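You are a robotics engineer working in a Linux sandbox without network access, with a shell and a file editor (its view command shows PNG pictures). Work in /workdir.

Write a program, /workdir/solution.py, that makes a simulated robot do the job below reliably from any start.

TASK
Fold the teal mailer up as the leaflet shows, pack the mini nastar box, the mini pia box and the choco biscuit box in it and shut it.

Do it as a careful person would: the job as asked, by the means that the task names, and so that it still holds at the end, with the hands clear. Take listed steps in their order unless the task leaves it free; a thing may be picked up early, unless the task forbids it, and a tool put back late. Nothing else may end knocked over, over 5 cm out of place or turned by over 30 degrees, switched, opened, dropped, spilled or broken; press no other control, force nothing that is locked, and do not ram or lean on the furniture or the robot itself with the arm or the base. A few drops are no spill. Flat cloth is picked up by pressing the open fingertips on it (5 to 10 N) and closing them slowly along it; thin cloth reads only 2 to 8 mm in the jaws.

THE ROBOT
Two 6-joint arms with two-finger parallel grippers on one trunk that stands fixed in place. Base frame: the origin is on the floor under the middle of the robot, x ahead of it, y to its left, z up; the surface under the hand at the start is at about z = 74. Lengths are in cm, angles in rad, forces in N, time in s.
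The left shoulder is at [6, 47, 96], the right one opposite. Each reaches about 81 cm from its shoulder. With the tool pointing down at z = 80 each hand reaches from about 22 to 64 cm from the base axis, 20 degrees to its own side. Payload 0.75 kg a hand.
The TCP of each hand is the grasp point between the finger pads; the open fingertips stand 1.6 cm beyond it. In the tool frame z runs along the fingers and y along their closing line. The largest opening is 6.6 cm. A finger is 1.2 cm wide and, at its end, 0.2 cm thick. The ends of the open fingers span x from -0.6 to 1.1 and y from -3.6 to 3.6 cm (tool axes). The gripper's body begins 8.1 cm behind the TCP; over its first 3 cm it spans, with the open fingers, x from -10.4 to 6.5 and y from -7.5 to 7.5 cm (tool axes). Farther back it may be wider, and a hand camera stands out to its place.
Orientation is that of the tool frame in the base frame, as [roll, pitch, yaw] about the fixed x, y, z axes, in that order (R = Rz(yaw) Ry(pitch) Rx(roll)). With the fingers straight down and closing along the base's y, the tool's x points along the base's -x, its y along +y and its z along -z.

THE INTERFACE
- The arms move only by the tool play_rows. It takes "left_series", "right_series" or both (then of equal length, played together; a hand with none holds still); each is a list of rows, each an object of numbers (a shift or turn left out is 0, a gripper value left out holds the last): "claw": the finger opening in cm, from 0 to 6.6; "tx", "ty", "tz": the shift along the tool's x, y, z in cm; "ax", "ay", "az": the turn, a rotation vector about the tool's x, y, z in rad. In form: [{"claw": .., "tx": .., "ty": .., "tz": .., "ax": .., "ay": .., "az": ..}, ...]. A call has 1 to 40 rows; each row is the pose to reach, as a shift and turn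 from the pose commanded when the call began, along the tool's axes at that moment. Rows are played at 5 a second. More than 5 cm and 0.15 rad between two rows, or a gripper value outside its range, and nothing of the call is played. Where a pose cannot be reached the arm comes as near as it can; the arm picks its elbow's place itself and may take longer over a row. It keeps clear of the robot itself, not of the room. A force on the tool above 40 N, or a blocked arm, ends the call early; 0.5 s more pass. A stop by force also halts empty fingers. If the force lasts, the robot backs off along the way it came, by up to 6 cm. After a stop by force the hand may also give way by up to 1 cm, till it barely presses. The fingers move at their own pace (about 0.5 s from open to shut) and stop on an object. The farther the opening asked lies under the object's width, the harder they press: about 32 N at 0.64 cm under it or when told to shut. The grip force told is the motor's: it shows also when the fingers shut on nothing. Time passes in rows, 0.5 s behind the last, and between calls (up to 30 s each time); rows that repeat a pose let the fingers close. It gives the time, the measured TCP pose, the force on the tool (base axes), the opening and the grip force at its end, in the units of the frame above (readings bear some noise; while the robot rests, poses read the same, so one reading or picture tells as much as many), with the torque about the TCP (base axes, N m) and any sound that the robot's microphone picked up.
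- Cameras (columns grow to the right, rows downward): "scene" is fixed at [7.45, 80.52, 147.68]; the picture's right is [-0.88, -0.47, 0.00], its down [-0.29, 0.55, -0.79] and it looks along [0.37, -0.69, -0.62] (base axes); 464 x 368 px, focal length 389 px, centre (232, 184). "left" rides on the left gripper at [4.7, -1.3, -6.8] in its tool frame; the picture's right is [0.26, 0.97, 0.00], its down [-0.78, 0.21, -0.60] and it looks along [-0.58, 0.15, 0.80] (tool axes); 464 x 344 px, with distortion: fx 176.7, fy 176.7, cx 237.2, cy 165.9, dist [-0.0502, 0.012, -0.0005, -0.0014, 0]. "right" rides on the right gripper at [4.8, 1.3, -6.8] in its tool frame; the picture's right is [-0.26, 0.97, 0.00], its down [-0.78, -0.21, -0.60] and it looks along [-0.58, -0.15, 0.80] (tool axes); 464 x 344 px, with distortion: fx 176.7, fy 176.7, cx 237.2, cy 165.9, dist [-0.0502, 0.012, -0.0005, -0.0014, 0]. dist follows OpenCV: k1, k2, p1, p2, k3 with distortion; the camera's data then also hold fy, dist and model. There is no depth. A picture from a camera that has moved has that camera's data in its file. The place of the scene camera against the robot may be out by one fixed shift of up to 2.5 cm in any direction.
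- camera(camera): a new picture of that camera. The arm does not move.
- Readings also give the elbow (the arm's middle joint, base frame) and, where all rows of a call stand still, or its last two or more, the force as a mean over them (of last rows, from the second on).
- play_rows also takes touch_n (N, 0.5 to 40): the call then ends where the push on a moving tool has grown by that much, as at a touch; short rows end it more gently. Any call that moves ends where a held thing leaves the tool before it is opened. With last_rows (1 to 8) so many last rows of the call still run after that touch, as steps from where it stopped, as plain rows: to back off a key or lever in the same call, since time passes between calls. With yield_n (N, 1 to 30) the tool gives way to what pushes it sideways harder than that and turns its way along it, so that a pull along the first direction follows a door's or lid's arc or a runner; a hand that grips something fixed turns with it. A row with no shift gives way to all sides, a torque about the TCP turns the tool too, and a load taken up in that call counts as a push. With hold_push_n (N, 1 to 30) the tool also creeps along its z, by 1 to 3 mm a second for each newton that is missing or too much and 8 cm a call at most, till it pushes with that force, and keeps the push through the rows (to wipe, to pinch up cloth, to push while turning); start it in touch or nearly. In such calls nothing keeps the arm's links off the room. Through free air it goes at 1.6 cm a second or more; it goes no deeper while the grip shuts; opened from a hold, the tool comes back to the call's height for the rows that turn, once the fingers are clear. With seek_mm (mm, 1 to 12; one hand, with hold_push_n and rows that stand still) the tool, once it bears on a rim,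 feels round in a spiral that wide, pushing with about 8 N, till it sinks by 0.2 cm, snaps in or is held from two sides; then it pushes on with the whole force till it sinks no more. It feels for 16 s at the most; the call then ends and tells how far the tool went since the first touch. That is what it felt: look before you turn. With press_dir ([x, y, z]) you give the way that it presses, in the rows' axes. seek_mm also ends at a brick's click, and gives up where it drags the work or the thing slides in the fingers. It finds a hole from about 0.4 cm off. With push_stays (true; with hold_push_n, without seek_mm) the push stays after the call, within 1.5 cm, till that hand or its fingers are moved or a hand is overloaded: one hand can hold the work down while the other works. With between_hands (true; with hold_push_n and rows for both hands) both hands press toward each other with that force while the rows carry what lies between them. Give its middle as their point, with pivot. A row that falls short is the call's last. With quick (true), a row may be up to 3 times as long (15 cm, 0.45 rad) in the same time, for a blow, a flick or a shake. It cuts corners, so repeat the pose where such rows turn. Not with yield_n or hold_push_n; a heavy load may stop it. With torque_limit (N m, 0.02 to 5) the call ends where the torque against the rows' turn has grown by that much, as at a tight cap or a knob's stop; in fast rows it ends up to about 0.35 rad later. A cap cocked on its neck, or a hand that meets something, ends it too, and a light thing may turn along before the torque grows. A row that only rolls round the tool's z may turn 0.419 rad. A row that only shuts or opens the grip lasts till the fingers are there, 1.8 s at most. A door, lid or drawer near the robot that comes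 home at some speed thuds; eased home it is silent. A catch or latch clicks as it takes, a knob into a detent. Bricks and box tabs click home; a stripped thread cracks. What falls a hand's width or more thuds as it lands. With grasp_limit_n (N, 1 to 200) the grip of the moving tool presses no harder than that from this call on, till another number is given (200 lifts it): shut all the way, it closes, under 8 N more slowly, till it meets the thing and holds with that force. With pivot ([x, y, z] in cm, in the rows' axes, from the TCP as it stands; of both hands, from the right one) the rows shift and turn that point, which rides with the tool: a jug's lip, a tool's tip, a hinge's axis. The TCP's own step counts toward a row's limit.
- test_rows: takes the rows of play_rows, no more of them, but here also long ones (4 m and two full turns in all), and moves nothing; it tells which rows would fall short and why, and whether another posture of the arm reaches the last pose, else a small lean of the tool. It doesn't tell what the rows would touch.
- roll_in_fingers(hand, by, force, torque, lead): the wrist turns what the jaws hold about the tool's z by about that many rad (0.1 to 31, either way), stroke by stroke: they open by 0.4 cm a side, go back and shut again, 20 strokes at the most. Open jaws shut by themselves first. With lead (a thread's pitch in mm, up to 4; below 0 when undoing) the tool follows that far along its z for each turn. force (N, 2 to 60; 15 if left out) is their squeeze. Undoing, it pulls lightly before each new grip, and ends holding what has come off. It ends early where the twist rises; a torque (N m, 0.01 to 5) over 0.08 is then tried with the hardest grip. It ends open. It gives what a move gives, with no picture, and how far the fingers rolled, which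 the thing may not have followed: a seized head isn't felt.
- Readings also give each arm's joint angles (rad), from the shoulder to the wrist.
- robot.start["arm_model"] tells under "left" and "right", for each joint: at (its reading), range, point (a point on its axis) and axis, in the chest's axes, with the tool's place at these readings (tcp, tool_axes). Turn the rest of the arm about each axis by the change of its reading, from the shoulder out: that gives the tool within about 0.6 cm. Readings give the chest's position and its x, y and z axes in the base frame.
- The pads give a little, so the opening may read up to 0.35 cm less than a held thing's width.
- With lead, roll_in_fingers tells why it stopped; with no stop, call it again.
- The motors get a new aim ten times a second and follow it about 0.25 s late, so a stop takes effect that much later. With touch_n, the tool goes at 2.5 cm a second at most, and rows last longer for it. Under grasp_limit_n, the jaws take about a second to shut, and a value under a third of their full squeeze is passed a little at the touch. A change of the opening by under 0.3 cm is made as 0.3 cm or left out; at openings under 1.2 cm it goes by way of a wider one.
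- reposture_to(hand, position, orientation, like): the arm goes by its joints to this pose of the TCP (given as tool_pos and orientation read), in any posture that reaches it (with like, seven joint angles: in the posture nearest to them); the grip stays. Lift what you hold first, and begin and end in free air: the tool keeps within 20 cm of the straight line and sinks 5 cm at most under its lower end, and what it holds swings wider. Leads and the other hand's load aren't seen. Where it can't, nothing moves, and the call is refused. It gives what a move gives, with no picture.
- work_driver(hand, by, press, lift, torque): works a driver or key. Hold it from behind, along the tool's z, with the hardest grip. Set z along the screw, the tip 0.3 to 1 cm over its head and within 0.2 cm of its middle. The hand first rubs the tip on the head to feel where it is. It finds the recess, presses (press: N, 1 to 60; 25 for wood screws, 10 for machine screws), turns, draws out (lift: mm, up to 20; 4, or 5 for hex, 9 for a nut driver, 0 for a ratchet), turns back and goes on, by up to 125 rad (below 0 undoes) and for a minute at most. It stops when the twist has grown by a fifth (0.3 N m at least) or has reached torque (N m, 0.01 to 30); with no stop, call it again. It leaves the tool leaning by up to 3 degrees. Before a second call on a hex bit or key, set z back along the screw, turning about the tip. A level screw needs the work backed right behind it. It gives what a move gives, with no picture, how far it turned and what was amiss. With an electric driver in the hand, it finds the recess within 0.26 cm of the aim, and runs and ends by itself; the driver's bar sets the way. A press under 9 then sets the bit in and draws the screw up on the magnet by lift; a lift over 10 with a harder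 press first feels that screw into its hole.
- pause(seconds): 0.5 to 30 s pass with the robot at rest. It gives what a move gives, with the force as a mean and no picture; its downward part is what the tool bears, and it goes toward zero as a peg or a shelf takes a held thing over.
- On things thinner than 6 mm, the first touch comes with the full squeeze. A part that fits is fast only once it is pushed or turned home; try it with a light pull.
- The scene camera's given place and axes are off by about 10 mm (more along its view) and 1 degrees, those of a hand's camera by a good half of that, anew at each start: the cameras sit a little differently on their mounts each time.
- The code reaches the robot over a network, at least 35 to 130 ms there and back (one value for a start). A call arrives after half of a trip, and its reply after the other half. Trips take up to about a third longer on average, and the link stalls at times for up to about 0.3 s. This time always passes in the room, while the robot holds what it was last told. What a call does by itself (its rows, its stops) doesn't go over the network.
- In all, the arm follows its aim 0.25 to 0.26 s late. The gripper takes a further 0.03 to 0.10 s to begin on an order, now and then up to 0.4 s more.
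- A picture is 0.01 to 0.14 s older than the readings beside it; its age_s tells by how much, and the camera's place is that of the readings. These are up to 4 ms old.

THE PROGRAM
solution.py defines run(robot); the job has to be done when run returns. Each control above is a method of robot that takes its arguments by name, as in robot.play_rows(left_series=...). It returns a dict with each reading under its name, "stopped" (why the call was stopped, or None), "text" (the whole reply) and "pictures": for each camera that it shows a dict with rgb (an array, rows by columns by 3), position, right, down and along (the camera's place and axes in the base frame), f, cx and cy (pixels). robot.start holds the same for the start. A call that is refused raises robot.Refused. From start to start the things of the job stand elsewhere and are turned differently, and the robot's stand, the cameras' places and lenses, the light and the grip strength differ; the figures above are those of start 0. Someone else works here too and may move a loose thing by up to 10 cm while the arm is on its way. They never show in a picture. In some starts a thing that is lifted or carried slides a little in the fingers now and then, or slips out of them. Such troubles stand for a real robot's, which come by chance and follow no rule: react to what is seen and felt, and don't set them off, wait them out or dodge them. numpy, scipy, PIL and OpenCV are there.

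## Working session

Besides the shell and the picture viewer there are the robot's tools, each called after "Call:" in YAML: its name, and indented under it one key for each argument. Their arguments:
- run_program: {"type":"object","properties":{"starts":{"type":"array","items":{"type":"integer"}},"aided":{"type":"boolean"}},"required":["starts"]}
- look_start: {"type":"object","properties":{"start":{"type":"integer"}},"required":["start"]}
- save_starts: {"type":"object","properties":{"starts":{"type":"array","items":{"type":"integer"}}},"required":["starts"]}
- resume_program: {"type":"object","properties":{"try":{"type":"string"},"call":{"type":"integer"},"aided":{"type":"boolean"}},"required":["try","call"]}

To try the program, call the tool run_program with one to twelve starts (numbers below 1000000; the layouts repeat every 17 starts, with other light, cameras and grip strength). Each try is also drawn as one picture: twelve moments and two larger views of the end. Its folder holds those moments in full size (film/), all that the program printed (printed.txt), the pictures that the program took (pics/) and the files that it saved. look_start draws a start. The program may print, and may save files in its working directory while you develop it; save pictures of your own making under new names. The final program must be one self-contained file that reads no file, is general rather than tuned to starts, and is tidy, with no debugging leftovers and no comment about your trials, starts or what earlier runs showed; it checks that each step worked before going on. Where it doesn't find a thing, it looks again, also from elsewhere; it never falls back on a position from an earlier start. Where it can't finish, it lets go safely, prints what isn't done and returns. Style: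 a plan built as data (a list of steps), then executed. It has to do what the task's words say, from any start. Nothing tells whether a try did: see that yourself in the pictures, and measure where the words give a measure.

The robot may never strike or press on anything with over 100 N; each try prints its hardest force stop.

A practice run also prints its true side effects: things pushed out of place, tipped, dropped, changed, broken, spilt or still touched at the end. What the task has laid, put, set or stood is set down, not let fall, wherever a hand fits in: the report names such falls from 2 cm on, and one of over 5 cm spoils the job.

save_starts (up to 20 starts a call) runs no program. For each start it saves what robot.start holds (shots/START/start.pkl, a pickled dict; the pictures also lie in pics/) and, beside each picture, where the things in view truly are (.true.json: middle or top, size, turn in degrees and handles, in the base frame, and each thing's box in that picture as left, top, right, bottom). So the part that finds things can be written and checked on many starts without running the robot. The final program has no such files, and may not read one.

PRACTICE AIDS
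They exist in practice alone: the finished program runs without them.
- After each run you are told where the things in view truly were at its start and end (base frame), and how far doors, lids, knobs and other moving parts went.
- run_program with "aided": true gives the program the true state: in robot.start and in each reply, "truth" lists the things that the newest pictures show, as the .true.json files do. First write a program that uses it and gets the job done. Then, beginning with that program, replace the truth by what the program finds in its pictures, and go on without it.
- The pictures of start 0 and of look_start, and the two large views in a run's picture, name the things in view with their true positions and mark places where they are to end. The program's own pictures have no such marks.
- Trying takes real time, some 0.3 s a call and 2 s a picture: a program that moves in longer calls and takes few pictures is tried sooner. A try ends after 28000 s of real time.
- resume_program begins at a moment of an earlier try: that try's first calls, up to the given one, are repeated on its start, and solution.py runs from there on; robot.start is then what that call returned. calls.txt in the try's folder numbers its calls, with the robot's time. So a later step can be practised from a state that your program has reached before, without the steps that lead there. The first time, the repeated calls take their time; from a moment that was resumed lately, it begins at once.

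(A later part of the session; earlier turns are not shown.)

```bash
cd /workdir; cat src/fold.py
```

```text
FRONT_GRIP = {       # angle of the front wall: the finger's distance from the hinge, lean, opening
    50: (6.2, 8, 3), 75: (5.1, 8, 3), 90: (4.9, 12, 3), 130: (5.7, 16, 3), 160: (5.7, 18, 3)}
EAR_BEND = {0: 42, 20: 34, 45: 18, 68: -5, 84: -32}     # angle of the back wall: that of the ear by which it is raised
TAB_GRIP = {         # side of the camera; angle of the tab: the finger's v, azimuth, elevation
    'back ear': (-1, {-40: (8.0, 14, 30), 0: (7.5, 12, 32), 90: (7.5, 12, 30), 134: (7.95, -3, 25)}),
    'front ear': (1, {-30: (-8.5, -25, 70), 10: (-8.0, 0, 55)}),
    'wing': (1, {0: (15.8, 12, 15), 90: (15.8, 12, 15), 134: (16.2, 0, 15)})}
KEEP = 0.59          # part of a fold that stays after it was held for some seconds
MORE = 4             # degrees by which each new try folds farther
SPRING = 0.25        # N cm by which a wall's crease resists, for each degree of the fold


def tag(aim, angles):  #DEV
    aim.angles = angles  #DEV
    return aim  #DEV


class Folding:
    """The moves that fold the mailer."""

    def reach(self, hand, aim, back=0.0, up=5.0):
        """Swing to a place clear of the aim and come to it in a straight line."""
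        self.rig.swing(hand, aim.but(UP * up, back))
        self.rig.go(hand, aim, step=1.5)
        self.rig.learn(hand)

    def leave(self, hand, back=0.0, up=5.0, out=0.0):
        aim = self.rig.arms[hand].aim.but(push=(0, 0, 0))
        self.rig.go(hand, aim, aim.but(UP * up + self.box.R @ [SIDE[hand] * out, 0, 0], back), step=2, rest=0)

    def hold(self, hand, u, v, azimuth=0, force=22, elevation=57, roll=90, claw=OPEN, against=(0, 0)):
        """Press the blank on the table with the fingertips, leaning against the push that is to come."""
        for ease in range(5):
            tip = (u + 0.7 * ease * SIDE[hand], v, CARD + 0.5 * cosd(elevation))
            aim = self.box.side_aim(hand, tip, azimuth - 3 * ease, elevation - 2 * ease, roll, claw, centred=True)
            if self.rig.arms[hand].can(aim.but(9 * UP), aim):
                break
        if ease: dev.log('   ease', ease)  #DEV
        self.press(hand, aim, force, against)

    def press(self, hand, aim, force, against=(0, 0)):
        self.reach(hand, aim.but(UP), up=8)
        self.rig.go(hand, aim, aim.but(push=-UP * force), aim.but(push=self.box.R @ [*against, -force]), step=0.4, rest=2)

    def pinch_front(self, hand, force=16):
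        """Hold the box down by its upright front wall."""
        point = folded('front', (SIDE[hand] * 3.5, -9.9, CARD / 2), self.box.angles)
        aim = self.box.side_aim(hand, point, 0, 55, 90, 4, centred=True)
        self.reach(hand, aim, up=6)
        self.rig.grip(hand, 0)
        self.rig.go(hand, aim.but(claw=0, push=-UP * force))

    def let_go(self, hand):
        arm = self.rig.arms[hand]
        self.rig.go(hand, arm.aim.but(push=(0, 0, 0)))
        if arm.aim.claw < 1 and arm.aim.p[2] > self.box.z + 2:
            self.rig.grip(hand, 4, rest=1)
        self.leave(hand, back=3 * (arm.aim.p[2] > self.box.z + WALL_H), up=max(3, self.box.z + 10 - arm.aim.p[2]))

    def pry(self, hand, panel, edge, outward, side, lens, folds, effort):
        """Raise a flat panel by its cut edge.

        One corner of a fingertip presses on the edge and lifts it a little by friction. The finger then rolls
        toward side, so that its other corner gets under the card, and carries the panel up."""
        box, rig = self.box, self.rig
        edge, outward, side = np.array([*edge, 0.05]), np.array([*outward, 0]), np.array([*side, 0])
        top = sum(folds.values())
        self.outcome = {name: KEEP * fold for name, fold in folds.items()}

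        def at(corner, roll=0, twist=10, depth=0.0, push=(0, 0, 0)):
            up, along = UP * cosd(roll) + side * sind(roll), side * cosd(roll) - UP * sind(roll)
            wrist, inward = outward * cosd(83) + up * sind(83), up * cosd(83) - outward * sind(83)
            tip = corner + 0.5 * (along * cosd(twist) - inward * sind(twist)) - depth * unit(up + 0.27 * outward)
            return box.aim(tip, wrist, inward * cosd(twist) + along * sind(twist), OPEN, lens * side, push)

        def on(angle, roll=26, twist=-10):
            angles = {name: fold * angle / top for name, fold in folds.items()}
            press, lift, depth = lookup({0: (9, 0, 0), 14: (9, 0.45, 0), 25: (5, 0.6, 0.3), 45: (0, 1, 0.8)}, angle)
            normal = panel_pose(panel, angles)[0][:, 2]
            return tag(at(folded(panel, edge, angles), roll, twist, depth, effort * lift * normal - press * outward), angles)

        hook = np.degrees(0.9 / (edge - [*PANELS[panel][1], 0]).dot(outward))
        self.reach(hand, at(edge + outward + 1.15 * UP))
        rig.go(hand, at(edge + 0.6 * outward, push=-2 * UP), at(edge, push=-9 * outward - 2 * UP), step=0.3)
        if dev.PRY:  #DEV
            rig.go(hand, on(hook, 0, 10), step=0.6, rest=0); dev.peek(hand, 'hooked')  #DEV
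            rig.go(hand, on(hook, twist=10), step=0.6, rest=0); dev.peek(hand, 'rolled')  #DEV
            rig.go(hand, on(hook), step=0.6, rest=0); dev.peek(hand, 'twisted')  #DEV
            rig.go(hand, *map(on, span(hook, top, 6)), step=0.6)  #DEV
        else: rig.go(hand, on(hook, 0, 10), on(hook, twist=10), on(hook), *map(on, span(hook, top, 6)), step=0.6)  #DEVELSE
        rig.wait(5)
        dev.peek(hand, 'pried')  #DEV
        free = [on(angle).but(box.R @ outward, push=(0, 0, 0)) for angle in span(top, KEEP * top - 8, 12)]
        rig.go(hand, *free, step=1.5)
        self.leave(hand, up=5)

    def swing_front(self, hand, top):
        """Bring one finger behind the raised edge of the front wall and swing the wall in."""
        box, rig, s = self.box, self.rig, SIDE[hand]
        start, top = box.angles['front'], top + MORE * self.extra
        self.outcome = {'front': KEEP * top, 'left front ear': -15, 'right front ear': -15}

        def on(angle, gap=0.0, load=1.0):
            radius, lean, claw = lookup(FRONT_GRIP, angle)
            R = panel_pose('front', {'front': angle})[0]
            gap += 0.1 + 1.2 * max(0, sind(75 - angle))
            tip = folded('front', (s * 3, -WALL_V - radius, -gap), {'front': angle})
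            tip[2] = max(tip[2], 0.5)
            push = R[:, 2] * load * SPRING * max(0, min(angle, 2.4 * (angle - start))) / radius
            wrist = np.array([s * 0.12, -sind(lean), cosd(lean)])
            push[2] = min(push[2], 0)
            return tag(box.aim(tip, wrist, (0, 1, 0), claw, (s, 0, 0), push), {'front': max(angle, box.angles['front'])})

        first = on(start, 0.5)
        self.reach(hand, first.but(box.R @ [0, -1.8, 0]), up=5)
        dev.peek(hand, 'under')  #DEV
        rig.go(hand, first, *map(on, span(start, top, 8)))
        rig.dwell(hand)
        dev.peek(hand, 'up')  #DEV
        box.angles.update(self.outcome)  #DEV
        rig.go(hand, *[on(a, load=0) for a in span(top, top * KEEP - 18, 10)], step=1.5)
        self.leave(hand, up=5)

    def raise_back(self, hand, top):
        """Take the raised ear, swing the back wall up by it and leave the ear in line with the wall."""
        box, rig, ear = self.box, self.rig, hand + ' back ear'
        start, v = box.angles['back'], 10.2
        self.outcome = {'back': KEEP * top, ear: 0}

        def on(wall, claw=0.0, load=0.0, bend=None):
            bend = np.interp(wall, list(EAR_BEND), list(EAR_BEND.values())) if bend is None else bend
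            push = panel_pose('back', {'back': wall})[0][:, 2] * load * SPRING * min(wall, 2.4 * (wall - start)) / (v - WALL_V)
            return self.pinched(hand, ear, (EAR_U + 1.7, v), 18, -1, {'back': wall, ear: bend}, claw, push)

        def under(u, w, claw):
            tip = folded('back', (SIDE[hand] * u, v + 0.3 * (u - 10.2), w - min(1.7, 4 * sind(start))), {'back': start})
            R = on(start).R
            return Aim(box.world(tip) + claw / 2 * R[:, 1] * np.sign(R[2, 1]), R, claw)

        self.reach(hand, under(14.4, 1.6, 5.5))
        rig.go(hand, under(13.9, 0.7, 5.5), under(11.2, 0.7, 4.5), on(start, 1.5), step=0.6)
        dev.peek(hand, 'under')  #DEV
        rig.grip(hand, 0)
        dev.peek(hand, 'held')  #DEV
        rig.go(hand, *[on(a, load=1) for a in span(start, top, 6)])
        rig.wait(4)
        dev.peek(hand, 'up')  #DEV
        rig.go(hand, *[on(top + f * (KEEP * top + 5 - top), bend=np.interp(f, [0, 0.5, 1], [-32, 0, 6])) for f in span(0, 1, 0.15)])
        rig.grip(hand, 3.5, rest=1)
        self.leave(hand, back=8, up=0)

    def pinched(self, hand, panel, point, rise, lens, angles, claw=0.0, push=(0, 0, 0)):
        """The aim that has the point of a panel between the fingertips, the wrist in the panel's plane."""
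        angles = {**self.box.angles, **angles}
        u, along, normal = panel_pose(panel, angles)[0].T
        wrist = SIDE[hand] * u * cosd(rise) + along * sind(rise)
        middle = folded(panel, (SIDE[hand] * point[0], point[1], CARD / 2), angles)
        return tag(self.box.aim(middle, wrist, normal, claw, lens * along, push, centred=True), angles)

    def crease_back(self, hand, top, lid):
        """Take the lid by its edge, bend it back and with it fold the back wall far over."""
        box, rig = self.box, self.rig
        start, first, top = box.angles['back'], box.angles['lid'], top + MORE * self.extra
        self.outcome = {'back': KEEP * top, 'lid': KEEP * lid + 3, 'left back ear': -28, 'right back ear': -28}

        def on(wall, bend, claw=0.0, load=0.0):
            moment = SPRING * (min(wall, 2.4 * (wall - start)) + min(-bend, 2.4 * (first - bend)))
            down = np.interp(wall, [start, max(start + 10, 85), 156], [0, 6, 11])
            push = np.array([0, -max(0, moment / WALL_H + down * cosd(wall)) / max(sind(wall), 0.7), -down])
            return self.pinched(hand, 'lid', (6.5, LID_V + 3), 15, -1, {'back': wall, 'lid': bend}, claw, load * push)

        self.reach(hand, on(start, first, 5), back=10, up=0)
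        rig.grip(hand, 0)
        dev.peek(hand, 'held')  #DEV
        rig.go(hand, *[on(a, np.interp(a, [100, top - 5], [first, lid]), load=1) for a in span(start, top, 6)])
        rig.dwell(hand)
        dev.peek(hand, 'over')  #DEV
        rig.go(hand, *[on(top + f * (97 - top), lid + f * (self.outcome['lid'] - lid)) for f in span(0, 1, 0.1)])
        rig.grip(hand, 4, rest=1)
        self.leave(hand, back=10, up=0)

    def crease_tab(self, hand, kind, top):
        """Fold an ear or a wing in and squeeze it toward the panel it hangs on, the other finger behind that."""
        box, rig, s, panel = self.box, self.rig, SIDE[hand], f'{hand} {kind}'
        parent, (hinge, _) = PANELS[panel][:2]
        lens, grips = TAB_GRIP[kind]
        behind = -panel_pose(parent, box.angles)[0][:, 2]

        def on(angle, reach, force=0.0, gap=0.0):
            v, azimuth, elevation = lookup(grips, angle)
            slack = 0.56 * gap + np.interp(angle, [98, 110], [0.9, 0])
            angles = {**box.angles, panel: angle}
            tip = folded(panel, (hinge + s * reach, v, -gap), angles)
            claw = (folded(parent, (0, v, 0), angles) - tip) @ behind + slack
            push = force * panel_pose(panel, {**angles, panel: min(angle, 85)})[0][:, 2]
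            return tag(box.aim(tip, heading(azimuth, elevation) * [s, 1, 1], behind, max(claw, 0), UP * lens, push), {panel: max(angle, box.angles[panel])})

        start, top = min(box.angles[panel], 70), top + MORE * self.extra
        self.outcome = {panel: KEEP * top}
        first = on(start, 3.3, gap=2.0)
        self.rig.swing(hand, first.but(UP, back=7))
        rig.go(hand, tag(first, None), step=1.5)
        rig.go(hand, *[on(a, 3.5, force=np.clip((a - start) / 6, 0, 4)) for a in span(start, 90, 9)],
               on(98, 3.5, force=4), on(110, 3.5, force=4), on(134, 4.4, force=3), on(140, 4.0))
        dev.peek(hand, 'in')  #DEV
        rig.go(hand, on(top, 3.3), rest=3)
        rig.wait(5)
        dev.peek(hand, 'down')  #DEV
        box.angles.update(self.outcome)  #DEV
        rig.go(hand, *[on(a, 3.3) for a in span(top, top * KEEP - 20, 12)])
        self.leave(hand, back=7, up=1)

    def raise_side(self, hand):
        """Slide one finger under the raised end of the side wall and stand the wall up."""
        box, rig, s = self.box, self.rig, SIDE[hand]
        outer = hand + ' outer'
        self.outcome = {outer: KEEP * 90}

        def at(u, w, roll=0):
            return box.side_aim(hand, (s * u, -3, w), 0, 37, roll, OPEN)

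        def on(angle):
            radius, roll = lookup({5: (10.3, 0), 28: (9.8, 0), 36: (7.5, -15), 55: (6.3, -45)}, angle)
            return tag(at(SIDE_U + radius * cosd(angle) + 0.15, radius * sind(angle), roll), {outer: max(angle - 10, box.angles[outer])})

        self.reach(hand, at(25.5, 1.5))
        rig.go(hand, at(24, 0.8), on(5), step=0.7)
        rig.go(hand, *map(on, span(5, 36, 4)))
        dev.peek(hand, 'under')  #DEV
        rig.go(hand, *map(on, span(36, 90, 8)))
        rig.trim(hand)
        rig.wait(5)
        dev.peek(hand, 'up')  #DEV
        box.angles.update(self.outcome)  #DEV
        rig.go(hand, at(19, 4.5, -45), step=1.5)
        self.leave(hand, out=5, up=4)

    def roll_side(self, hand):
        """One finger keeps the outer wall up while the other rolls the inner wall over and down."""
        box, rig, s = self.box, self.rig, SIDE[hand]
        v, clicks = -0.4, rig.clicks
        self.outcome = {f'{hand} {part}': 90 for part in ('outer', 'top', 'inner')}

        def on(angle, out=0.0):
            reach, tilt = lookup({72: (4.3, 20), 110: (4.9, 14), 150: (5.7, 3), 165: (6.0, -2), 180: (5.8, 2)}, angle)
            angles = {hand + ' outer': 90, hand + ' top': angle / 2, hand + ' inner': angle / 2}
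            inside = folded(hand + ' inner', (s * (INNER_U + reach), v, 0), angles)
            across = np.array([s * cosd(tilt), 0, -sind(tilt)])
            claw = (SIDE_U + 0.15 - s * inside[0]) / cosd(tilt)
            wrist = np.array([s * sind(tilt), -sind(12), cosd(tilt)])
            return tag(box.aim(inside + [s * out, 0, 0], wrist, across, min(claw, OPEN), (0, -1, 0)), None if out else angles)

        self.reach(hand, on(72, 16), up=3)
        rig.go(hand, on(72, 1), on(72), *map(on, span(72, 165, 8)))
        aim = on(180).but(0.2 * UP, claw=0)
        rig.go(hand, aim, rest=5, grasp_limit_n=200)
        dev.peek(hand, 'squeezed')  #DEV
        for squeeze in (4, 9, 14):
            rig.go(hand, aim, rest=4, grasp_limit_n=squeeze)
            rig.go(hand, aim.but(-0.5 * UP, push=-(4 + 2 * squeeze) * UP), rest=4)
            dev.peek(hand, 'pressed')  #DEV
            if rig.clicks > clicks:
                break
            rig.go(hand, rig.arms[hand].aim.but(push=(0, 0, 0)), grasp_limit_n=3)
        rig.go(hand, rig.arms[hand].aim.but(push=(0, 0, 0)))
        box.angles.update(self.outcome)  #DEV
        rig.grip(hand, 3)
        self.leave(hand, up=8.5)
        top = box.aim((s * 8.15, v, WALL_H + CARD), (0, -sind(5), 1), (s, 0, 0), 0, (0, -1, 0), centred=True)
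        rig.go(hand, top.but(1.5 * UP), rest=3)
        rig.go(hand, top, top.but(push=-19 * UP), rest=3)
        dev.peek(hand, 'pressed')  #DEV
        self.leave(hand, up=5)
        rig.clicks += dev.DRY  #DEV
        if rig.clicks > clicks:
            self.outcome.update({hand + ' front ear': 90, hand + ' back ear': 90})
            self.locked |= set(self.outcome)

    def is_locked(self, hand):
        return hand + ' inner' in self.locked

    def hold_side(self, hand, force=18):
        """Hold the box down by the top of a side wall, clear of the lid."""
        aim = self.box.side_aim(hand, (SIDE[hand] * 8.1, -1.2, WALL_H + 0.9), 0, 30, 90, 4.5, centred=True)
        self.reach(hand, aim.but(UP), back=3, up=3)
        self.rig.go(hand, aim, aim.but(push=-force * UP), step=0.4, rest=2)

    def crease_flap(self, hand, top):
        """Take the tuck flap by its side edge and roll it over toward the lid."""
        box, rig = self.box, self.rig

        def on(angle, claw=0.0):
            return self.pinched(hand, 'flap', (5.7, FLAP_V + 3.5), 0, 1, {'flap': angle}, claw)

        start, top = box.angles['flap'], top + MORE * self.extra
        self.outcome = {'flap': KEEP * top}
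        self.reach(hand, on(start, 4.5), back=7, up=0)
        rig.grip(hand, 0)
        dev.peek(hand, 'held')  #DEV
        rig.go(hand, *map(on, span(start, top, 6)))
        rig.wait(5)
        dev.peek(hand, 'over')  #DEV
        box.angles.update(self.outcome)  #DEV
        rig.go(hand, *map(on, span(top, KEEP * top, 8)))
        rig.grip(hand, 2.5, rest=1)
        self.leave(hand, back=10, up=0)

    def tip_lid(self, hand, top):
        """Push the lid forward from behind until it stays leaning over the box."""
        box, rig, s = self.box, self.rig, SIDE[hand]

        def on(angle, gap=0.0):
            angles = {**box.angles, 'lid': angle}
            tip = folded('lid', (s * 5.7, LID_V + 5, -gap - np.interp(angle, [-30, 20], [1, 0.4])), angles)
            push = panel_pose('lid', angles)[0][:, 2] * max(0, SPRING * angle / 6) * (gap == 0)
            grip = lookup({-40: (14, 14), 20: (20, 20), 70: (5, 45)}, angle)
            return tag(box.side_aim(hand, tip, *grip, 0, 0, push), {'lid': max(angle, box.angles['lid'])})

        start, top = box.angles['lid'], top + MORE * self.extra
        self.outcome = {'lid': 0.4 * top}
        self.reach(hand, on(start, 1.5), back=7, up=0)
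        rig.go(hand, *map(on, span(start, top, 6)))
        rig.wait(5)
        dev.peek(hand, 'over')  #DEV
        box.angles.update(self.outcome)  #DEV
        rig.go(hand, *map(on, span(top, KEEP * top - 5, 8)), on(KEEP * top - 5, 1.5))
        self.leave(hand, back=7, up=0)

    def tuck(self, hand):
        """Straddle the ridge of lid and flap, squeeze the flap in and steer it down behind the front wall."""
        box, rig, s = self.box, self.rig, SIDE[hand]
        reach = 3.6

        def on(lid, flap, push=0.0):
            angles = {**box.angles, 'lid': lid, 'flap': flap}
            on_lid = folded('lid', (0, FLAP_V - reach, -0.05), angles)
            across = folded('flap', (0, FLAP_V + reach, -0.05), angles) - on_lid
            wrist = unit(np.cross(across, (1, 0, 0))) + [0.3 * s, 0, 0]
            return tag(box.aim(on_lid, wrist, across, np.linalg.norm(across), (s, 0, 0), -push * UP), angles)

        def press(lid, push):
            tip = folded('lid', (0, FLAP_V - reach, -0.05), {**box.angles, 'lid': lid})
            return tag(box.aim(tip, (0.3 * s, np.interp(lid, [55, 90], [-0.35, -0.15]), 1), (0, -1, 0), 6, (s, 0, 0), -push * UP), None)

        lid, flap = box.angles['lid'], box.angles['flap']
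        self.outcome = {'lid': 90, 'flap': 90}
        self.reach(hand, on(lid, flap).but(back=1, claw=OPEN), up=3)
        rig.go(hand, on(lid, flap).but(claw=OPEN))
        rig.trim(hand)
        dev.peek(hand, 'above')  #DEV
        rig.go(hand, *[on(lid, a) for a in span(flap, 126, 6)], rest=3)
        dev.peek(hand, 'bent')  #DEV
        rig.go(hand, *[on(a, 126, push=2) for a in span(lid, 54, 3)], rest=2)
        dev.peek(hand, 'in')  #DEV
        box.angles.update(self.outcome)  #DEV
        rig.go(hand, on(56, 116, 3), on(59, 104, 3), press(63, 4), press(75, 5), press(90, 6), step=0.5)
        dev.peek(hand, 'down')  #DEV
        rig.go(hand, press(90, 18), rest=4)
        dev.peek(hand, 'pressed')  #DEV
        rig.wait(4)
        self.leave(hand, up=8)
```

```bash
cd /workdir; cat src/handle.py src/plan.py
```

```text
WORKPLACES = [(37.3, y, yaw) for y, yaw in ((-1, -90), (-3, -90), (-3, -95), (-5, -95), (-5, -100), (-6, -100))]
ROOM = [mirrored([(31, -15), (31, 16)]), mirrored([(20, 16), (20, 31)])]     # the hands come low within this
ELBOW_ROOM = [mirrored([(30, 0), (30, 11), (20, 15)])]
FLAT_SPOTS = [(0, 0), (0, 25)] + mirrored([(20, 0), (13, 0), (6, -9), (6, 8.5), (10.6, 8.5), (10.5, 17), (5, 17)])
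FINGERS = [rectangle(4, 9.6)]
GRIP_HEIGHT = 0.85


class Handling:
    """The moves that shift the blank and carry the goods."""

    def choose_workplace(self):
        """The handiest place for the folding that keeps clear of the leaflet."""
        obstacles = grown(self.bench.fixtures & (MAP_X > 40), 2)
        return np.array(min(WORKPLACES, key=lambda pose: (footprint(BLANK + ELBOW_ROOM, [pose]) & obstacles).sum()))

    def route(self):
        """Poses through which the blank gets to the workplace, clear of the leaflet and of as many goods as may be."""
        start, obstacles, goods = self.box.pose, grown(self.bench.fixtures & (MAP_X > 40), 1.5), grown(self.bench.goods(), 1.5)
        way = self.workplace - start
        way[2] = wrap(way[2])

        def bent(dx, dy):
            return [start + f * way + np.sin(np.pi * f) * np.array([dx, dy, 0]) for f in np.linspace(0, 1, 11)]

        def cost(bend):
            swept = footprint(BLANK, bent(*bend))
            return 50 * (swept & obstacles).sum() + (swept & goods).sum() + 8 * np.hypot(*bend)

        return bent(*min(product((0, -3, 3), (0, -4, 4, -8, 8)), key=cost))

    def room(self):
        """The cells where no good may lie."""
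        return footprint(ROOM, [self.workplace]) | grown(footprint(BLANK, self.route()), 2)

    def in_the_way(self):
        room = self.room()
        return [name for name, place in self.bench.places.items()
                if place is None or (footprint([rectangle(*GOODS[name])], [place]) & room).any()]

    def has_room(self):
        return not self.in_the_way()

    def lies_square(self, slack=1.0):
        return (np.abs(wrap(self.box.pose - self.workplace)) < slack * np.array([0.8, 1.1, 2.6])).all()

    def is_flat(self):
        return all(abs(angle) < 8 for angle in self.box.angles.values())

    def drag_spots(self, hand):
        """Where a hand may press on the mailer to slide it."""
        if self.is_flat():
            return [(u, v, CARD + 0.25) for u, v in FLAT_SPOTS]
        if self.is_locked(hand):
            return [(SIDE[hand] * 8.3, -1.2, WALL_H + 0.5)] * (self.box.angles['lid'] < 5)
        return [(SIDE[hand] * 14.5, 0, CARD + 0.25)] * (self.box.angles[hand + ' outer'] < 10)

    def drag(self):
        """Press on the mailer with both hands and slide it along its route, as far as they reach."""
        poses, flat = np.array(self.route()), self.is_flat()

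        def on(hand, spot, pose):
            frame = Mailer(*Mailer(*pose).world(spot)[:2], MIDDLE.pose[2] if flat else pose[2], self.box.z)
            return frame.side_aim(hand, (0, 0, spot[2]), 0, 60, 90, 0, centred=True)

        def options(hand):
            for spot in self.drag_spots(hand):
                aims = [on(hand, spot, pose) for pose in poses]
                within = [self.rig.arms[hand].can(aim.but(9 * UP), aim, margin=1 + self.extra) for aim in aims]
                yield spot, np.array([aim.p for aim in aims]), np.array(within)

        def merit(pair):
            (_, left, left_can), (_, right, right_can) = pair
            count = np.cumprod(left_can & right_can & (left[:, 1] - right[:, 1] > 12)).sum()
            return count, min(np.linalg.norm(left[0] - right[0]), 30) - 0.1 * (left[:, 0] + right[:, 0]).max()

        pair = max(product(*map(options, HANDS)), key=merit, default=None)
        count = merit(pair)[0] if pair else 0
        if count < 3:
            raise Trouble('the hands cannot slide the mailer')
        spots, before = {hand: option[0] for hand, option in zip(HANDS, pair)}, self.box.pose.copy()
        dev.log('   drag', spots, count, poses[count - 1])  #DEV
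        for hand in HANDS:
            self.park(hand)
        self.inspect('right', shift=0.2)
        if np.abs(self.box.pose - before).max() > 2:
            return
        for hand in HANDS:
            self.press(hand, on(hand, spots[hand], poses[0]), 11)
        length = max(np.linalg.norm(np.diff(path[:count], axis=0), axis=1).sum() for _, path, _ in pair)
        way = [lookup(dict(enumerate(poses)), k) for k in np.linspace(0, count - 1, int(length / 0.7) + 4)]
        aims = {hand: [on(hand, spots[hand], pose) for pose in way + way[-1:] * 2] for hand in HANDS}
        self.rig.together({hand: [b.but(push=4 * unit(b.p - a.p + 1e-6 * UP) * [1, 1, 0] - 11 * UP) for a, b in zip(course, course[1:])]
                           for hand, course in aims.items()})
        self.box.pose = np.array([*way[-1][:2], wrap(way[-1][2])])
        for hand in HANDS:
            self.leave(hand, up=8)
            self.park(hand)
        self.inspect('right', shift=1.5)

    def grip_at(self, place, height, lean, claw=0.0):
        """The aim that has a good at this place between the fingers, the tool leaning along the good."""
        return Mailer(*place, self.box.z).aim((0, 0, height), heading(0, 90 - lean), (0, 1, 0), claw, (1, 0, 0), centred=True)

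    def hands_for(self, place):
        return HANDS if place[1] > self.workplace[1] else HANDS[::-1]

    def grips(self, hand, place):
        """The ways (turned place, lean) in which the hand can take a good there, the most upright first."""
        for lean, turn in product((0, -12, 12, -24), (0, 180)):
            aim = self.grip_at(np.add(place, (0, 0, turn)), GRIP_HEIGHT, lean)
            if self.rig.arms[hand].can(aim.but(8 * UP), aim, margin=1.5 + self.extra):
                yield np.add(place, (0, 0, turn)), lean

    def locate(self, name):
        """Look at a good from above; if it is not there, look for it all over the table. Returns the hand above it."""
        for _ in range(3):
            place = self.bench.places[name]
            if place is not None:
                hand, before = self.hands_for(place)[0], place
                aims = [self.grip_at(place, GRIP_HEIGHT, lean, OPEN).but(11 * UP) for place, lean in islice(self.grips(hand, place), 1)]
                self.rig.swing(hand, aims[0] if aims else self.overlook(hand, place))
                view = self.picture(hand)
                self.belief.place(view)
                place = self.bench.places[name] = self.bench.find(name, [view], near=before)
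                dev.good(self, name, place)  #DEV
                if dev.DRY: place = self.bench.places[name] = before  #DEV
                if place is not None and np.hypot(*(place - before)[:2]) < 2:
                    return hand
            if place is None:
                views = self.tour(MIDDLE, SURVEY[:2] + SURVEY[-1:])
                for view in views:
                    self.belief.place(view)
                self.bench.places[name] = self.bench.find(name, views)
        raise Trouble(f'the {name} was not found')

    def fingertips_on(self, hand, place, height, claw):
        """An aim for pressing on a spot, the fingers side by side as the robot sees them, leaning as need be."""
        for lean, turn in product((0, 12, 24, 36), (0, 180)):
            toward = unit([*(self.rig.arms[hand].points[1][:2] - place[:2]), 0])
            if place[0] < 30:
                toward = np.array([1.0, 0, 0])
            aim = Mailer(0, 0, 0, self.box.z).aim((*place[:2], height), UP * cosd(lean) + toward * sind(lean),
                                                  np.cross(toward, UP), claw, toward * cosd(turn), centred=True)
            if self.rig.arms[hand].can(aim.but(6 * UP), aim, margin=1.5 + self.extra):
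                return aim
        raise Trouble(f'the {hand} hand cannot reach {place[:2].round()}')

    def overlook(self, hand, place):
        return self.fingertips_on(hand, place, GOOD_HEIGHT + 8, OPEN)

    def is_free(self, name, hand, place):
        """Whether the fingers can get round a good at that place."""
        others = self.bench.goods(but=name) | footprint(BLANK[:1] if self.locked else BLANK, [self.box.pose]) * bool(self.locked)
        return not (footprint(FINGERS, [place]) & others).any() and any(self.grips(hand, place))

    def slide(self, hand, name):
        """Press on a good that cannot be taken where it lies, and slide it to where it can."""
        place, outline = self.bench.places[name], [rectangle(*GOODS[name])]
        obstacles = self.bench.goods(but=name) | footprint(BLANK[:1] if self.locked else BLANK, [self.box.pose])
        obstacles = grown(obstacles, 0.7) | self.bench.fixtures & (MAP_X > 40)
        shifts = [length * heading(azimuth, 0) for length in (3, 5, 8, 12) for azimuth in range(0, 360, 30)]
        shifts.sort(key=lambda d: (footprint(outline, [place + d * f for f in (0.5, 1)]) & obstacles).sum() // 4)
        shift = next((d for d in shifts if all(self.is_free(name, hand, place + d * f) for f in (0.7, 1))), None)
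        if shift is None:
            raise Trouble(f'the {name} cannot be taken')
        aim = self.fingertips_on(hand, place, GOOD_HEIGHT, 3)
        self.reach(hand, aim.but(0.6 * UP), up=6)
        self.rig.touch_down(hand, 1.6)
        self.rig.go(hand, self.rig.arms[hand].aim.but(shift, push=3 * unit(shift) - 6 * UP), step=0.8)
        self.leave(hand, up=6)
        self.bench.places[name] = place + shift

    def carry(self, name, course):
        """Take a good and set it down at the end of the course, a list of (place, height of the fingertips).

        course is a function of the hand that gives such lists, the best first."""
        hand = self.locate(name)
        for _ in range(3):
            if not self.is_free(name, hand, self.bench.places[name]):
                self.slide(hand, name)
                hand = self.locate(name)
        rig, arm = self.rig, self.rig.arms[hand]
        grips = list(self.grips(hand, self.bench.places[name]))
        for stations, (place, lean), turn in ((c, g, t) for c in course(hand) for g in grips for t in (0, 180)):
            first = self.grip_at(place, GRIP_HEIGHT, lean)
            aims = [self.grip_at(np.add(station, (0, 0, turn)), height, lean) for station, height in stations]
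            if abs(wrap(stations[0][0][2] + turn - place[2])) < 135 and arm.can(first.but(3 * UP), *aims, margin=1.5):
                break
        else:
            raise Trouble(f'there is no way to carry the {name}')
        dev.log('   carry', hand, place, lean, stations[-1], turn)  #DEV
        self.reach(hand, first.but(2.5 * UP, claw=OPEN), up=5)
        rig.trim(hand)
        low = arm.aim.but(-2.5 * UP)
        rig.go(hand, low, step=0.6)
        rig.grip(hand, 0, limit=GOOD_GRIP, rest=6)
        width = arm.width
        dev.log('   width', width)  #DEV
        held = abs(width - GOODS[name][1] + 0.2) < 0.5
        if dev.DRY: held, width = True, 4.8  #DEV
        if held:
            rig.loaded = True
            held = rig.go(hand, first.but(3 * UP), *aims[:-1], step=2)
            if held:
                rig.trim(hand)
                held = rig.go(hand, arm.aim.but(aims[-1].p - aims[-2].p), step=0.8, rest=2)
            rig.loaded = False
        rig.grip(hand, width + 0.6 if held else OPEN, limit=GOOD_GRIP)
        self.bench.places[name] = np.array(stations[-1][0] if held else [*arm.aim.p[:2], place[2]])
        self.leave(hand, up=10)
        rig.grip(hand, OPEN, rest=0)
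        return hand

    def clear_away(self):
        """Carry the goods that are in the way to the nearest free places."""
        for name in sorted(self.in_the_way(), key=lambda n: self.bench.places[n] is not None and -self.bench.places[n][0]):
            def course(hand):
                here, spots = self.bench.places[name], []
                taken = np.float32(self.room() | self.bench.fixtures | self.bench.unseen | grown(self.bench.goods(but=name), 2))
                for yaw in range(0, 180, 30):
                    covered = cv2.filter2D(taken, -1, stencil([rectangle(*np.add(GOODS[name], 2.4))], yaw, 8))
                    free = (covered < 0.5) & (MAP_X % 2 == 0) & (MAP_Y % 2 == 0) & (MAP_X > 27)
                    spots += [np.array([x, y, yaw]) for x, y in zip(MAP_X[free], MAP_Y[free])]
                shoulder = self.rig.arms[hand].points[1][:2]
                spots = [spot for spot in spots if np.hypot(*(spot[:2] - shoulder)) < 56]
                spots.sort(key=lambda spot: np.hypot(*(spot - here)[:2]) + abs(wrap(spot[2] - here[2], 180)) / 30)
                return [[(spot, GRIP_HEIGHT + 3), (spot, GRIP_HEIGHT + 0.1)] for spot in spots[:30]]

            self.retire(OTHER[self.hands_for(self.bench.places[name])[0]])
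            hand = self.carry(name, course)
            self.locate(name)
            self.retire(hand)

    def pack(self, name):
        """Lay a good in the box, on those that are in it."""
        box, level = self.box, len(self.packed)

        def course(hand):
            return [[(np.array([*box.world((SIDE[hand] * u, 0, 0))[:2], box.pose[2]]), height) for u, height in
                     ((23, 4), (17, 10.3), (0, 10.3), (0, max(2.45, CARD + GOOD_HEIGHT * level + GRIP_HEIGHT + 0.2)))]]

        hand = self.carry(name, course)
        view = self.picture(hand)
        self.belief.place(view)
        place = self.bench.find(name, [view], CARD + GOOD_HEIGHT * level, near=box.pose, radius=4)
        dev.good(self, name, place)  #DEV
        if dev.DRY: place = box.pose  #DEV
        if place is not None and (np.abs(box.local([*place[:2], 0])[:2]) < (4, 3)).all():
            self.packed.append(name)
            self.bench.places[name] = None
        self.park(hand)
        self.inspect(hand)

    def is_packed(self, name):
        return name in self.packed


# The plan. Poses are (fingertips in the mailer's frame for the right hand, azimuth, elevation, roll).
MIDDLE = Mailer(36, 0, -90)
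PARK = ((21, -3, 15), 0, 38, 0)
SURVEY = [((30, 8, 22), 0, 88, 150), ((8, 6, 14), 0, 85, 150), ((10, 2, 10), 0, 45, 90), ((16, -2, 9), 10, 30, 0),
          ((14, 2, 12), 5, 50, -45), ((6, -2, 16), 0, 88, 0), ((22, 6, 22), 0, 88, 0), ((36, -4, 22), 0, 90, 0)]
CLOSE_SURVEY = [((14, 0, 9), 0, 25, -30), ((10, -3, 9), 0, 82, 0), ((10, 0, 9), 0, 80, 150), ((12, 0, 8), 0, 40, 90), PARK]
TRIES = 6
GOOD_GRIP = 8

# hand: the one that works; move: a method and its values; goal: ranges of fold angles, or a method that tells;
# hold: how the other hand holds the mailer meanwhile.
Step = namedtuple('Step', 'hand move goal hold', defaults=(None, None))
BY_FRONT, BY_SIDE = ('pinch_front',), ('hold_side',)
BY_END = ('hold', -14.5, 0.8, 0, 28, 53)
DRAG = Step(None, ('drag',), ('lies_square',))
MAKE_ROOM = Step(None, ('clear_away',), ('has_room',))
PRY_FRONT = Step('right', ('pry', 'front', (2.2, -12.2), (0, -1), (1, 0), 1, {'front': 88}, 3.8), {'front': (35, 110)},
                 ('hold', 0.5, 2.5, 14, 25, 47, 90, OPEN, (0, -5)))


def tab(hand, kind, hold):
    return f'fold the {hand} {kind} in', [Step(hand, ('crease_tab', kind, 158), {f'{hand} {kind}': (86, 125)}, hold)]


def side_wall(hand):
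    s, outer, top, inner = SIDE[hand], hand + ' outer', hand + ' top', hand + ' inner'
    return f'roll the {hand} side wall over the ears', [
        Step(hand, ('pry', inner, (s * END_U, -2), (s, 0), (0, -1), 1, {top: 14, inner: 46}, 2.2),
             [{part: (10, 120)} for part in (top, inner)], BY_FRONT),
        Step(hand, ('raise_side',), {outer: (38, 100)}, BY_FRONT),
        Step(hand, ('roll_side',), ('is_locked', hand), BY_FRONT)]


PLAN = [
    ('find the things', [Step(None, ('survey',))]),
    ('make room', [MAKE_ROOM]),
    ('lay the blank square', [DRAG]),
    ('measure the blank', [Step(None, ('calibrate',))]),
    ('keep the room free', [MAKE_ROOM]),
    ('raise the front wall', [PRY_FRONT]),
    ('stand the back wall up', [
        Step('right', ('pry', 'right back ear', (12.86, 8.6), (1, 0), (0, -1), 1, {'right back ear': 48}, 2.5),
             [{'right back ear': (15, 70)}, {'back': (15, 110)}], ('hold', -3, 8.3, 5, 25, 52, 90, OPEN, (5, 0))),
        Step('right', ('raise_back', 84), {'back': (34, 110), 'right back ear': (-70, 11)},
             ('hold', -4.5, -1.7, 0, 22, 80, 180, 0)),
        Step('right', ('crease_back', 156, -68), {'back': (82, 110)}, BY_END)]),
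    ('stand the front wall up', [PRY_FRONT, Step('right', ('swing_front', 151), {'front': (82, 110)}, BY_END)]),
    *[tab(hand, kind, BY_FRONT) for hand in HANDS[::-1] for kind in ('back ear', 'front ear')],
    *[side_wall(hand) for hand in HANDS],
    *[(f'pack the {name}', [Step(None, ('pack', name), ('is_packed', name))]) for name in GOODS],
    ('fold the tuck flap', [Step('right', ('crease_flap', 140), {'flap': (70, 110)}, BY_SIDE)]),
    *[tab(hand, 'wing', BY_SIDE) for hand in HANDS[::-1]],
    ('shut the lid', [
        Step('right', ('tip_lid', 58), {'lid': (12, 100)}, BY_SIDE),
        Step('right', ('tuck',), {'lid': (85, 100)})]),
]
```

```bash
cd /workdir; cat src/job.py src/track.py
```

```text
class Job(Folding, Handling):
    """Carries the plan out."""

    def __init__(self, robot):
        dev.JOB = self  #DEV
        self.robot, self.rig = robot, Rig(robot)
        self.box = self.belief = self.bench = self.workplace = self.holding = None
        self.locked, self.packed, self.extra, self.outcome = set(), [], 0, {}

    # Looking

    def picture(self, camera):
        reply = self.robot.camera(camera=camera)
        dev.seen(camera, reply)  #DEV
        hand = camera if camera in HANDS else None
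        return View(reply['pictures'][camera], hand, self.rig.arms.get(hand))

    def tour(self, frame, poses):
        """Pictures of both hands from these poses, and one of the scene camera."""
        views = []
        for hand in HANDS:
            for (u, v, w), *grip in poses:
                aim = frame.side_aim(hand, (SIDE[hand] * u, v, w), *grip, OPEN, centred=True)
                if self.rig.arms[hand].can(aim):
                    self.rig.swing(hand, aim)
                    views.append(self.picture(hand))
                else: dev.log('   skipped', hand, u, v, w)  #DEV
        return views + [self.picture('scene')]

    def survey(self):
        """Find the blank, the goods and the free table, and calibrate arms and cameras on the blank."""
        views = [self.picture(camera) for camera in ('scene', *HANDS)]
        for hand in HANDS:
            self.retire(hand)
        views += self.tour(MIDDLE, SURVEY)
        evidence = np.mean([view.top_down(view.card, TABLE) for view in views if view.p[2] > TABLE + 20], axis=0)
        self.box = Mailer(*best_place(evidence, BLANK, range(-180, 180, 4), 32)[1:])
        self.belief = Belief(self.rig.arms, self.box)
        used = [self.belief.absorb(view) for view in views]
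        dev.report(self, used)  #DEV
        if sum(used) < len(views) / 2:
            raise Trouble('the flat mailer was not found')
        for view in views:
            self.belief.place(view)
        self.bench = Bench(views, self.box)
        self.workplace = self.choose_workplace()
        dev.log('   workplace', self.workplace, self.bench.places)  #DEV

    def calibrate(self):
        """Look at the blank once more where it is to be folded, and feel its height with both hands."""
        views = self.tour(self.box, CLOSE_SURVEY)
        used = [self.belief.absorb(view) for view in views]
        dev.report(self, used)  #DEV
        for name, place in self.bench.places.items():
            found = self.bench.find(name, views)
            self.bench.places[name] = place if found is None else found
        for hand in HANDS:
            self.hold(hand, SIDE[hand] * 11, 0, 0, 9, 89, 0, 3)
            self.belief.touch(hand, CARD)
            self.leave(hand)
            self.park(hand)
        self.inspect('right')

    def inspect(self, hand, earlier=None, shift=0.7):
        """See where the mailer lies now, and the angles of the folds that have been worked on since earlier."""
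        box, belief = self.box, self.belief
        if dev.DRY: return  #DEV
        moved = [name for name in HINGED if earlier and box.angles[name] != earlier[name] and name not in self.locked]
        belief.doubt(shift, 3 * shift)
        for name in HINGED:
            raised = any(abs(box.angles[hinge]) > 4 for hinge in lineage(name))
            belief.loosen(name, 1 if name in self.locked else 3 if raised or name in moved else 0.3)
        views = []
        for camera in (hand, 'scene', OTHER[hand]):
            views.append(self.picture(camera))
            if belief.absorb(views[-1], moved) or belief.search(views[-1]):
                break
            dev.log('   no fit', camera, belief.debug)  #DEV
        else:
            raise Trouble('the mailer is not where it was')
        if moved:
            belief.place(views[0])
            belief.scan(views[0], moved, earlier)
            belief.absorb(views[0])
        dev.report(self)  #DEV

    # Working

    def park(self, hand):
        """Bring a hand beside the mailer, from where its camera sees all of it."""
        (u, v, w), *grip = PARK
        near = self.bench and (np.abs(self.box.pose - self.workplace) < (5, 5, 12)).all()
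        frame = self.box if near else MIDDLE
        self.rig.swing(hand, frame.side_aim(hand, (SIDE[hand] * u, v, w), *grip, OPEN, centred=True))

    def retire(self, hand):
        (u, v, w), *grip = SURVEY[-1]
        self.rig.swing(hand, MIDDLE.side_aim(hand, (SIDE[hand] * u, v, w), *grip, OPEN, centred=True))

    def change_hold(self, wanted):
        """Have the named hand hold the mailer in the named way, or neither."""
        if wanted == self.holding:
            return
        if self.holding:
            hand, self.holding = self.holding[0], None
            self.let_go(hand)
            self.park(hand)
            self.inspect(hand)
        if wanted:
            self.holding = hand, way, *values = wanted
            getattr(self, way)(hand, *values)
            self.inspect(OTHER[hand])

    def recover(self):
        """After a move that broke off: let go, draw both hands back and park them."""
        holder, self.holding = self.holding and self.holding[0], None
        for hand in sorted(HANDS, key=lambda hand: hand == holder):
            arm = self.rig.arms[hand]
            try:
                self.rig.go(hand, arm.aim.but(claw=max(arm.width, 3), push=(0, 0, 0)), grasp_limit_n=200)
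                self.leave(hand, back=6, up=1)
                self.leave(hand, up=max(0, TABLE + 12 - arm.aim.p[2]))
            except Trouble as trouble:
                print(f'While drawing back, {trouble}.')
        for hand in HANDS:
            self.park(hand)

    def reached(self, goal):
        if isinstance(goal, list):
            return any(map(self.reached, goal))
        if isinstance(goal, dict):
            return all(low <= self.box.angles[name] <= high for name, (low, high) in goal.items())
        return getattr(self, goal[0])(*goal[1:])

    def attempt(self, step):
        """Make the step's move and look at what has come of it. Returns whether the move ran through."""
        move, *values = step.move
        dev.log('-', step.hand, *step.move, self.extra or '')  #DEV
        self.outcome, earlier, ran = {}, None, True
        try:
            self.change_hold(step.hold and (OTHER[step.hand], *step.hold))
            if step.hand is None:
                getattr(self, move)(*values)
                return True
            earlier = dict(self.box.angles)
            getattr(self, move)(step.hand, *values)
            self.park(step.hand)
        except Trouble as trouble:
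            print(f'In the move {move}, {trouble}.')
            dev.log('   RECOVER', trouble)  #DEV
            self.recover()
            ran = False
        if self.bench:
            self.box.angles.update(self.outcome)
            self.inspect(step.hand or 'right', earlier, 0.7 if ran else 1.5)
        return ran

    def work_through(self, steps):
        """Go on from the last step whose goal is reached, until that is the last of them."""
        tries, ran = Counter(), {}
        while True:
            done = [i for i, step in enumerate(steps) if (self.reached(step.goal) if step.goal else ran.get(i))]
            index = max(done, default=-1) + 1
            if index == len(steps):
                return
            if tries[index] == TRIES:
                raise Trouble(f'it did not work in {TRIES} tries')
            self.extra = 0
            if steps[index].hand and not self.lies_square(3) and all(map(self.drag_spots, HANDS)):
                self.attempt(DRAG)
            self.extra = tries[index]
            tries[index] += 1
            ran[index] = self.attempt(steps[index])


def run(robot):
    job = Job(robot)
    for index, (task, steps) in enumerate(PLAN):
        if dev.skip(job, task): continue  #DEV
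        try:
            job.work_through(steps)
        except Trouble as trouble:
            print(f'Could not {task}: {trouble}. Not done:', '; '.join(task for task, _ in PLAN[index:]))
            dev.log('TROUBLE', trouble)  #DEV
            break
    dev.finish(job)  #DEV


class Belief:
    """A Kalman filter over the mailer's place and folds, the arms' joint offsets and the cameras' mounts."""

    POSE, HEIGHT, FOLDS, SCENE, SIZE = slice(0, 3), 3, slice(4, 20), slice(44, 50), 50
    JOINT = {'left': slice(20, 26), 'right': slice(32, 38)}
    MOUNT = {'left': slice(26, 32), 'right': slice(38, 44)}
    WOBBLE = np.array([0.08] * 3 + [0.0045] * 3)

    def __init__(self, arms, box):
        self.arms, self.box = arms, box
        self.errors = np.zeros(self.SIZE - 20)
        arm = np.r_[np.radians([0.8, 0.8, 0.8, 2.5, 3, 4]), [0.7] * 3, [0.012] * 3]
        self.P = np.diag(np.r_[2.5, 2.5, 4, 0.7, [0.2] * 16, arm, arm, [1.5] * 3, [0.02] * 3] ** 2)

    @property
    def state(self):
        return np.r_[self.box.pose, self.box.z, [self.box.angles[name] for name in HINGED], self.errors]

    def adopt(self, x):
        self.box.pose, self.box.z, self.errors = x[self.POSE].copy(), x[self.HEIGHT], x[20:self.SIZE].copy()
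        self.box.angles.update(zip(HINGED, x[self.FOLDS]))

    def commit(self, x, P):
        self.adopt(x)
        self.P = P
        for hand, arm in self.arms.items():
            arm.calibrate(x[self.JOINT[hand]])

    def doubt(self, shift, turn):
        """The mailer may have been moved by about that much."""
        self.P[self.POSE, self.POSE] += np.diag([shift, shift, turn]) ** 2

    def loosen(self, name, degrees):
        """All that is known of a fold is its present value, give or take that much."""
        index = 4 + HINGED.index(name)
        self.P[index, :] = self.P[:, index] = 0
        self.P[index, index] = degrees ** 2

    def touch(self, hand, height):
        """The fingertips, pointing down, rest on something of this height."""
        p, _, axes, points = self.arms[hand].tip(self.arms[hand].q)
        J = np.zeros(self.SIZE)
        J[self.JOINT[hand]], J[self.HEIGHT] = np.cross(axes, p - points)[:, 2], -1
        error = self.box.z + height - p[2]
        dev.log('   touch error', hand, round(error, 2))  #DEV
        if abs(error) < 0.6:
            gain = self.P @ J / (J @ self.P @ J + 0.05 ** 2)
            self.commit(self.state + gain * error, self.P - np.outer(gain, J @ self.P))

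    def place(self, view, x=None):
        """Put the view's camera where the state has it. Returns (index, axis, point) for all that turns or shifts it."""
        x = np.r_[self.state, np.zeros(6)] if x is None else x
        if view.hand is None:
            block, p, R, turns = self.SCENE, np.zeros(3), np.eye(3), []
            pivot = view.mount[0]
        else:
            block = self.MOUNT[view.hand]
            p, R, axes, points = self.arms[view.hand].chain(view.q + x[self.JOINT[view.hand]])
            turns, pivot = list(zip(range(self.SIZE)[self.JOINT[view.hand]], axes, points)), p - 10 * R[:, 2]
        wobble = rot(x[-3:])
        view.p = pivot + x[-6:-3] + wobble @ (p + R @ (view.mount[0] + x[block][:3]) - pivot)
        view.R = wobble @ R @ rot(x[block][3:]) @ view.mount[1]
        for k in range(3):
            turns += [(block.start + k, R[:, k], None), (block.start + 3 + k, R[:, k], view.p),
                      (self.SIZE + k, np.eye(3)[k], None), (self.SIZE + 3 + k, np.eye(3)[k], pivot)]
        return turns

    def slopes(self, view, turns, shape, index, points, normals):
        """How the expected edges move in the picture with each part of the state."""
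        G = view.gradients(points, normals)
        J = np.zeros((len(points), self.SIZE + 6))
        J[:, [0, 1, 3]] = G
        J[:, 2] = np.radians(np.cross(points - self.box.world([0, 0, 0]), G)[:, 2])
        J[:, self.FOLDS] = np.radians((np.cross(points[:, None] - shape.pivots, G[:, None]) * shape.axes).sum(axis=2))
        J[:, self.FOLDS] *= MOVED_BY[EDGE_PANEL[index]]
        for column, axis, point in turns:
            J[:, column] = -(G if point is None else np.cross(points - point, G)) @ axis
        return J

    def fit(self, view, ignore=()):
        """Draw the state to the edges in the view. Returns it, its covariance and the share of edges that were found."""
        before = self.state
        prior, information = np.r_[before, np.zeros(6)], np.linalg.inv(block_diag(self.P, np.diag(self.WOBBLE ** 2)))
        x, spread, P, share = prior.copy(), np.linalg.inv(information), None, 0.0
        for stage in range(8):
            self.adopt(x)
            turns, shape = self.place(view, x), Shape(self.box)
            edges = view.expected_edges(shape)
            used = ~MOVED_BY[EDGE_PANEL[edges[0]]][:, [HINGED.index(name) for name in ignore]].any(axis=1)
            index, points, pixels, normals, thin = (part[used] for part in edges)
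            if len(index) < 10:
                break
            J = self.slopes(view, turns, shape, index, points, normals)
            reach = np.clip(np.minimum(2.5 * np.sqrt((J @ spread * J).sum(axis=1)), 36) * 0.6 ** stage, 2, None)
            offsets = view.find_edges(pixels, normals, thin, reach)
            found = np.isfinite(offsets)
            J, offsets, scale = J[found], offsets[found], reach[found] / 4
            step = np.zeros(len(x))
            for attempt in range(4):
                weight = 1 / (scale ** 2 + (offsets - J @ step) ** 2 * (0.1 if attempt == 0 else 1)) / max(1, len(J) / 25)
                H = information + J.T @ (J * weight[:, None])
                step = np.linalg.solve(H, J.T @ (weight * offsets) + information @ (prior - x))
            x += step
            if reach.max() <= 2 and stage > 1:
                clear = view.sample(np.float32(view.dark), pixels + 4 * normals) < 0.5
                P, share = np.linalg.inv(H)[:-6, :-6], (np.abs(offsets - J @ step) < 1).sum() / max(clear.sum(), 30)
                self.debug = dict(n=len(index), clear=clear.sum(), found=found.sum(), rms=np.median(np.abs(offsets - J @ step)) if len(J) else 9, wobble=x[-6:], chi=(x - prior) @ information @ (x - prior))  #DEV
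                break
        self.adopt(before)
        return x, P, share

    def absorb(self, view, ignore=(), least=0.4):
        """Learn from the view if enough of the mailer's edges are found in it."""
        self.debug = {}  #DEV
        x, P, share = self.fit(view, ignore)
        self.debug['share'] = share  #DEV
        if share >= least:
            self.commit(x, P)
        self.place(view)
        return share >= least

    def search(self, view):
        """Look for the mailer in a wide circle round its last place."""
        self.place(view)
        shape, outlines, box = Shape(self.box), [], self.box
        for R, t, outline in zip(shape.R, shape.t, BLANK):
            corners = np.array(outline) @ R[:, :2].T + t
            drop = np.minimum((view.p[2] - box.z) / np.maximum(view.p[2] - corners[:, 2:], 0.1), 3)
            outlines.append(box.local(view.p + (corners - view.p) * drop)[:, :2])
        near = np.hypot(MAP_X - box.pose[0], MAP_Y - box.pose[1]) < 45
        area, *pose = best_place(view.top_down(view.card, box.z) * near, outlines, box.pose[2] + np.arange(-120, 121, 4), 45)
        before, P = box.pose, self.P.copy()
        box.pose = np.array(pose)
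        self.doubt(2, 5)
        if area > 60 and self.absorb(view, least=0.5):
            return True
        box.pose, self.P = before, P
        return False

    def agreement(self, view):
        """How well the mailer, as it is believed to be, explains the view."""
        shape = Shape(self.box)
        index, _, pixels, normals, thin = view.expected_edges(shape)
        score = 0.0
        if len(index):
            offsets = view.find_edges(pixels, normals, thin, np.full(len(index), 3))
            clear = view.sample(np.float32(view.dark), pixels + 4 * normals) < 0.5
            score = np.where(np.isfinite(offsets), 1 - offsets ** 2 / 15, -0.4 * clear).sum()
        mask = np.zeros(view.card.shape, np.uint8)
        for R, t, outline in zip(shape.R, shape.t, BLANK):
            cv2.fillConvexPoly(mask, np.int32(16 * view.project(np.array(outline) @ R[:, :2].T + t).clip(-2e3, 2e3)), 1, shift=4)
        return score + view.card[mask > 0].sum() * (np.linalg.norm(view.p - self.box.world([0, 0, 5])) / view.f[0]) ** 2

    def scan(self, view, names, earlier):
        """Find the angles of these folds, starting from the expected ones and from the earlier ones."""
        expected, results = dict(self.box.angles), []

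        def rate(angles):
            self.box.angles.update(angles)
            return self.agreement(view) - sum(min(abs(angles[n] - expected[n]) / 8, 3) for n in names)

        for angles in (expected, {**expected, **{name: earlier[name] for name in names}}):
            for name in names:
                low, high = sorted((expected[name], earlier[name]))
                angles = max(({**angles, name: a} for a in np.arange(low - 21, high + 22, 3.5)), key=rate)
            results.append(angles)
        self.box.angles.update(max(results[:len(names)], key=rate, default=expected))
```

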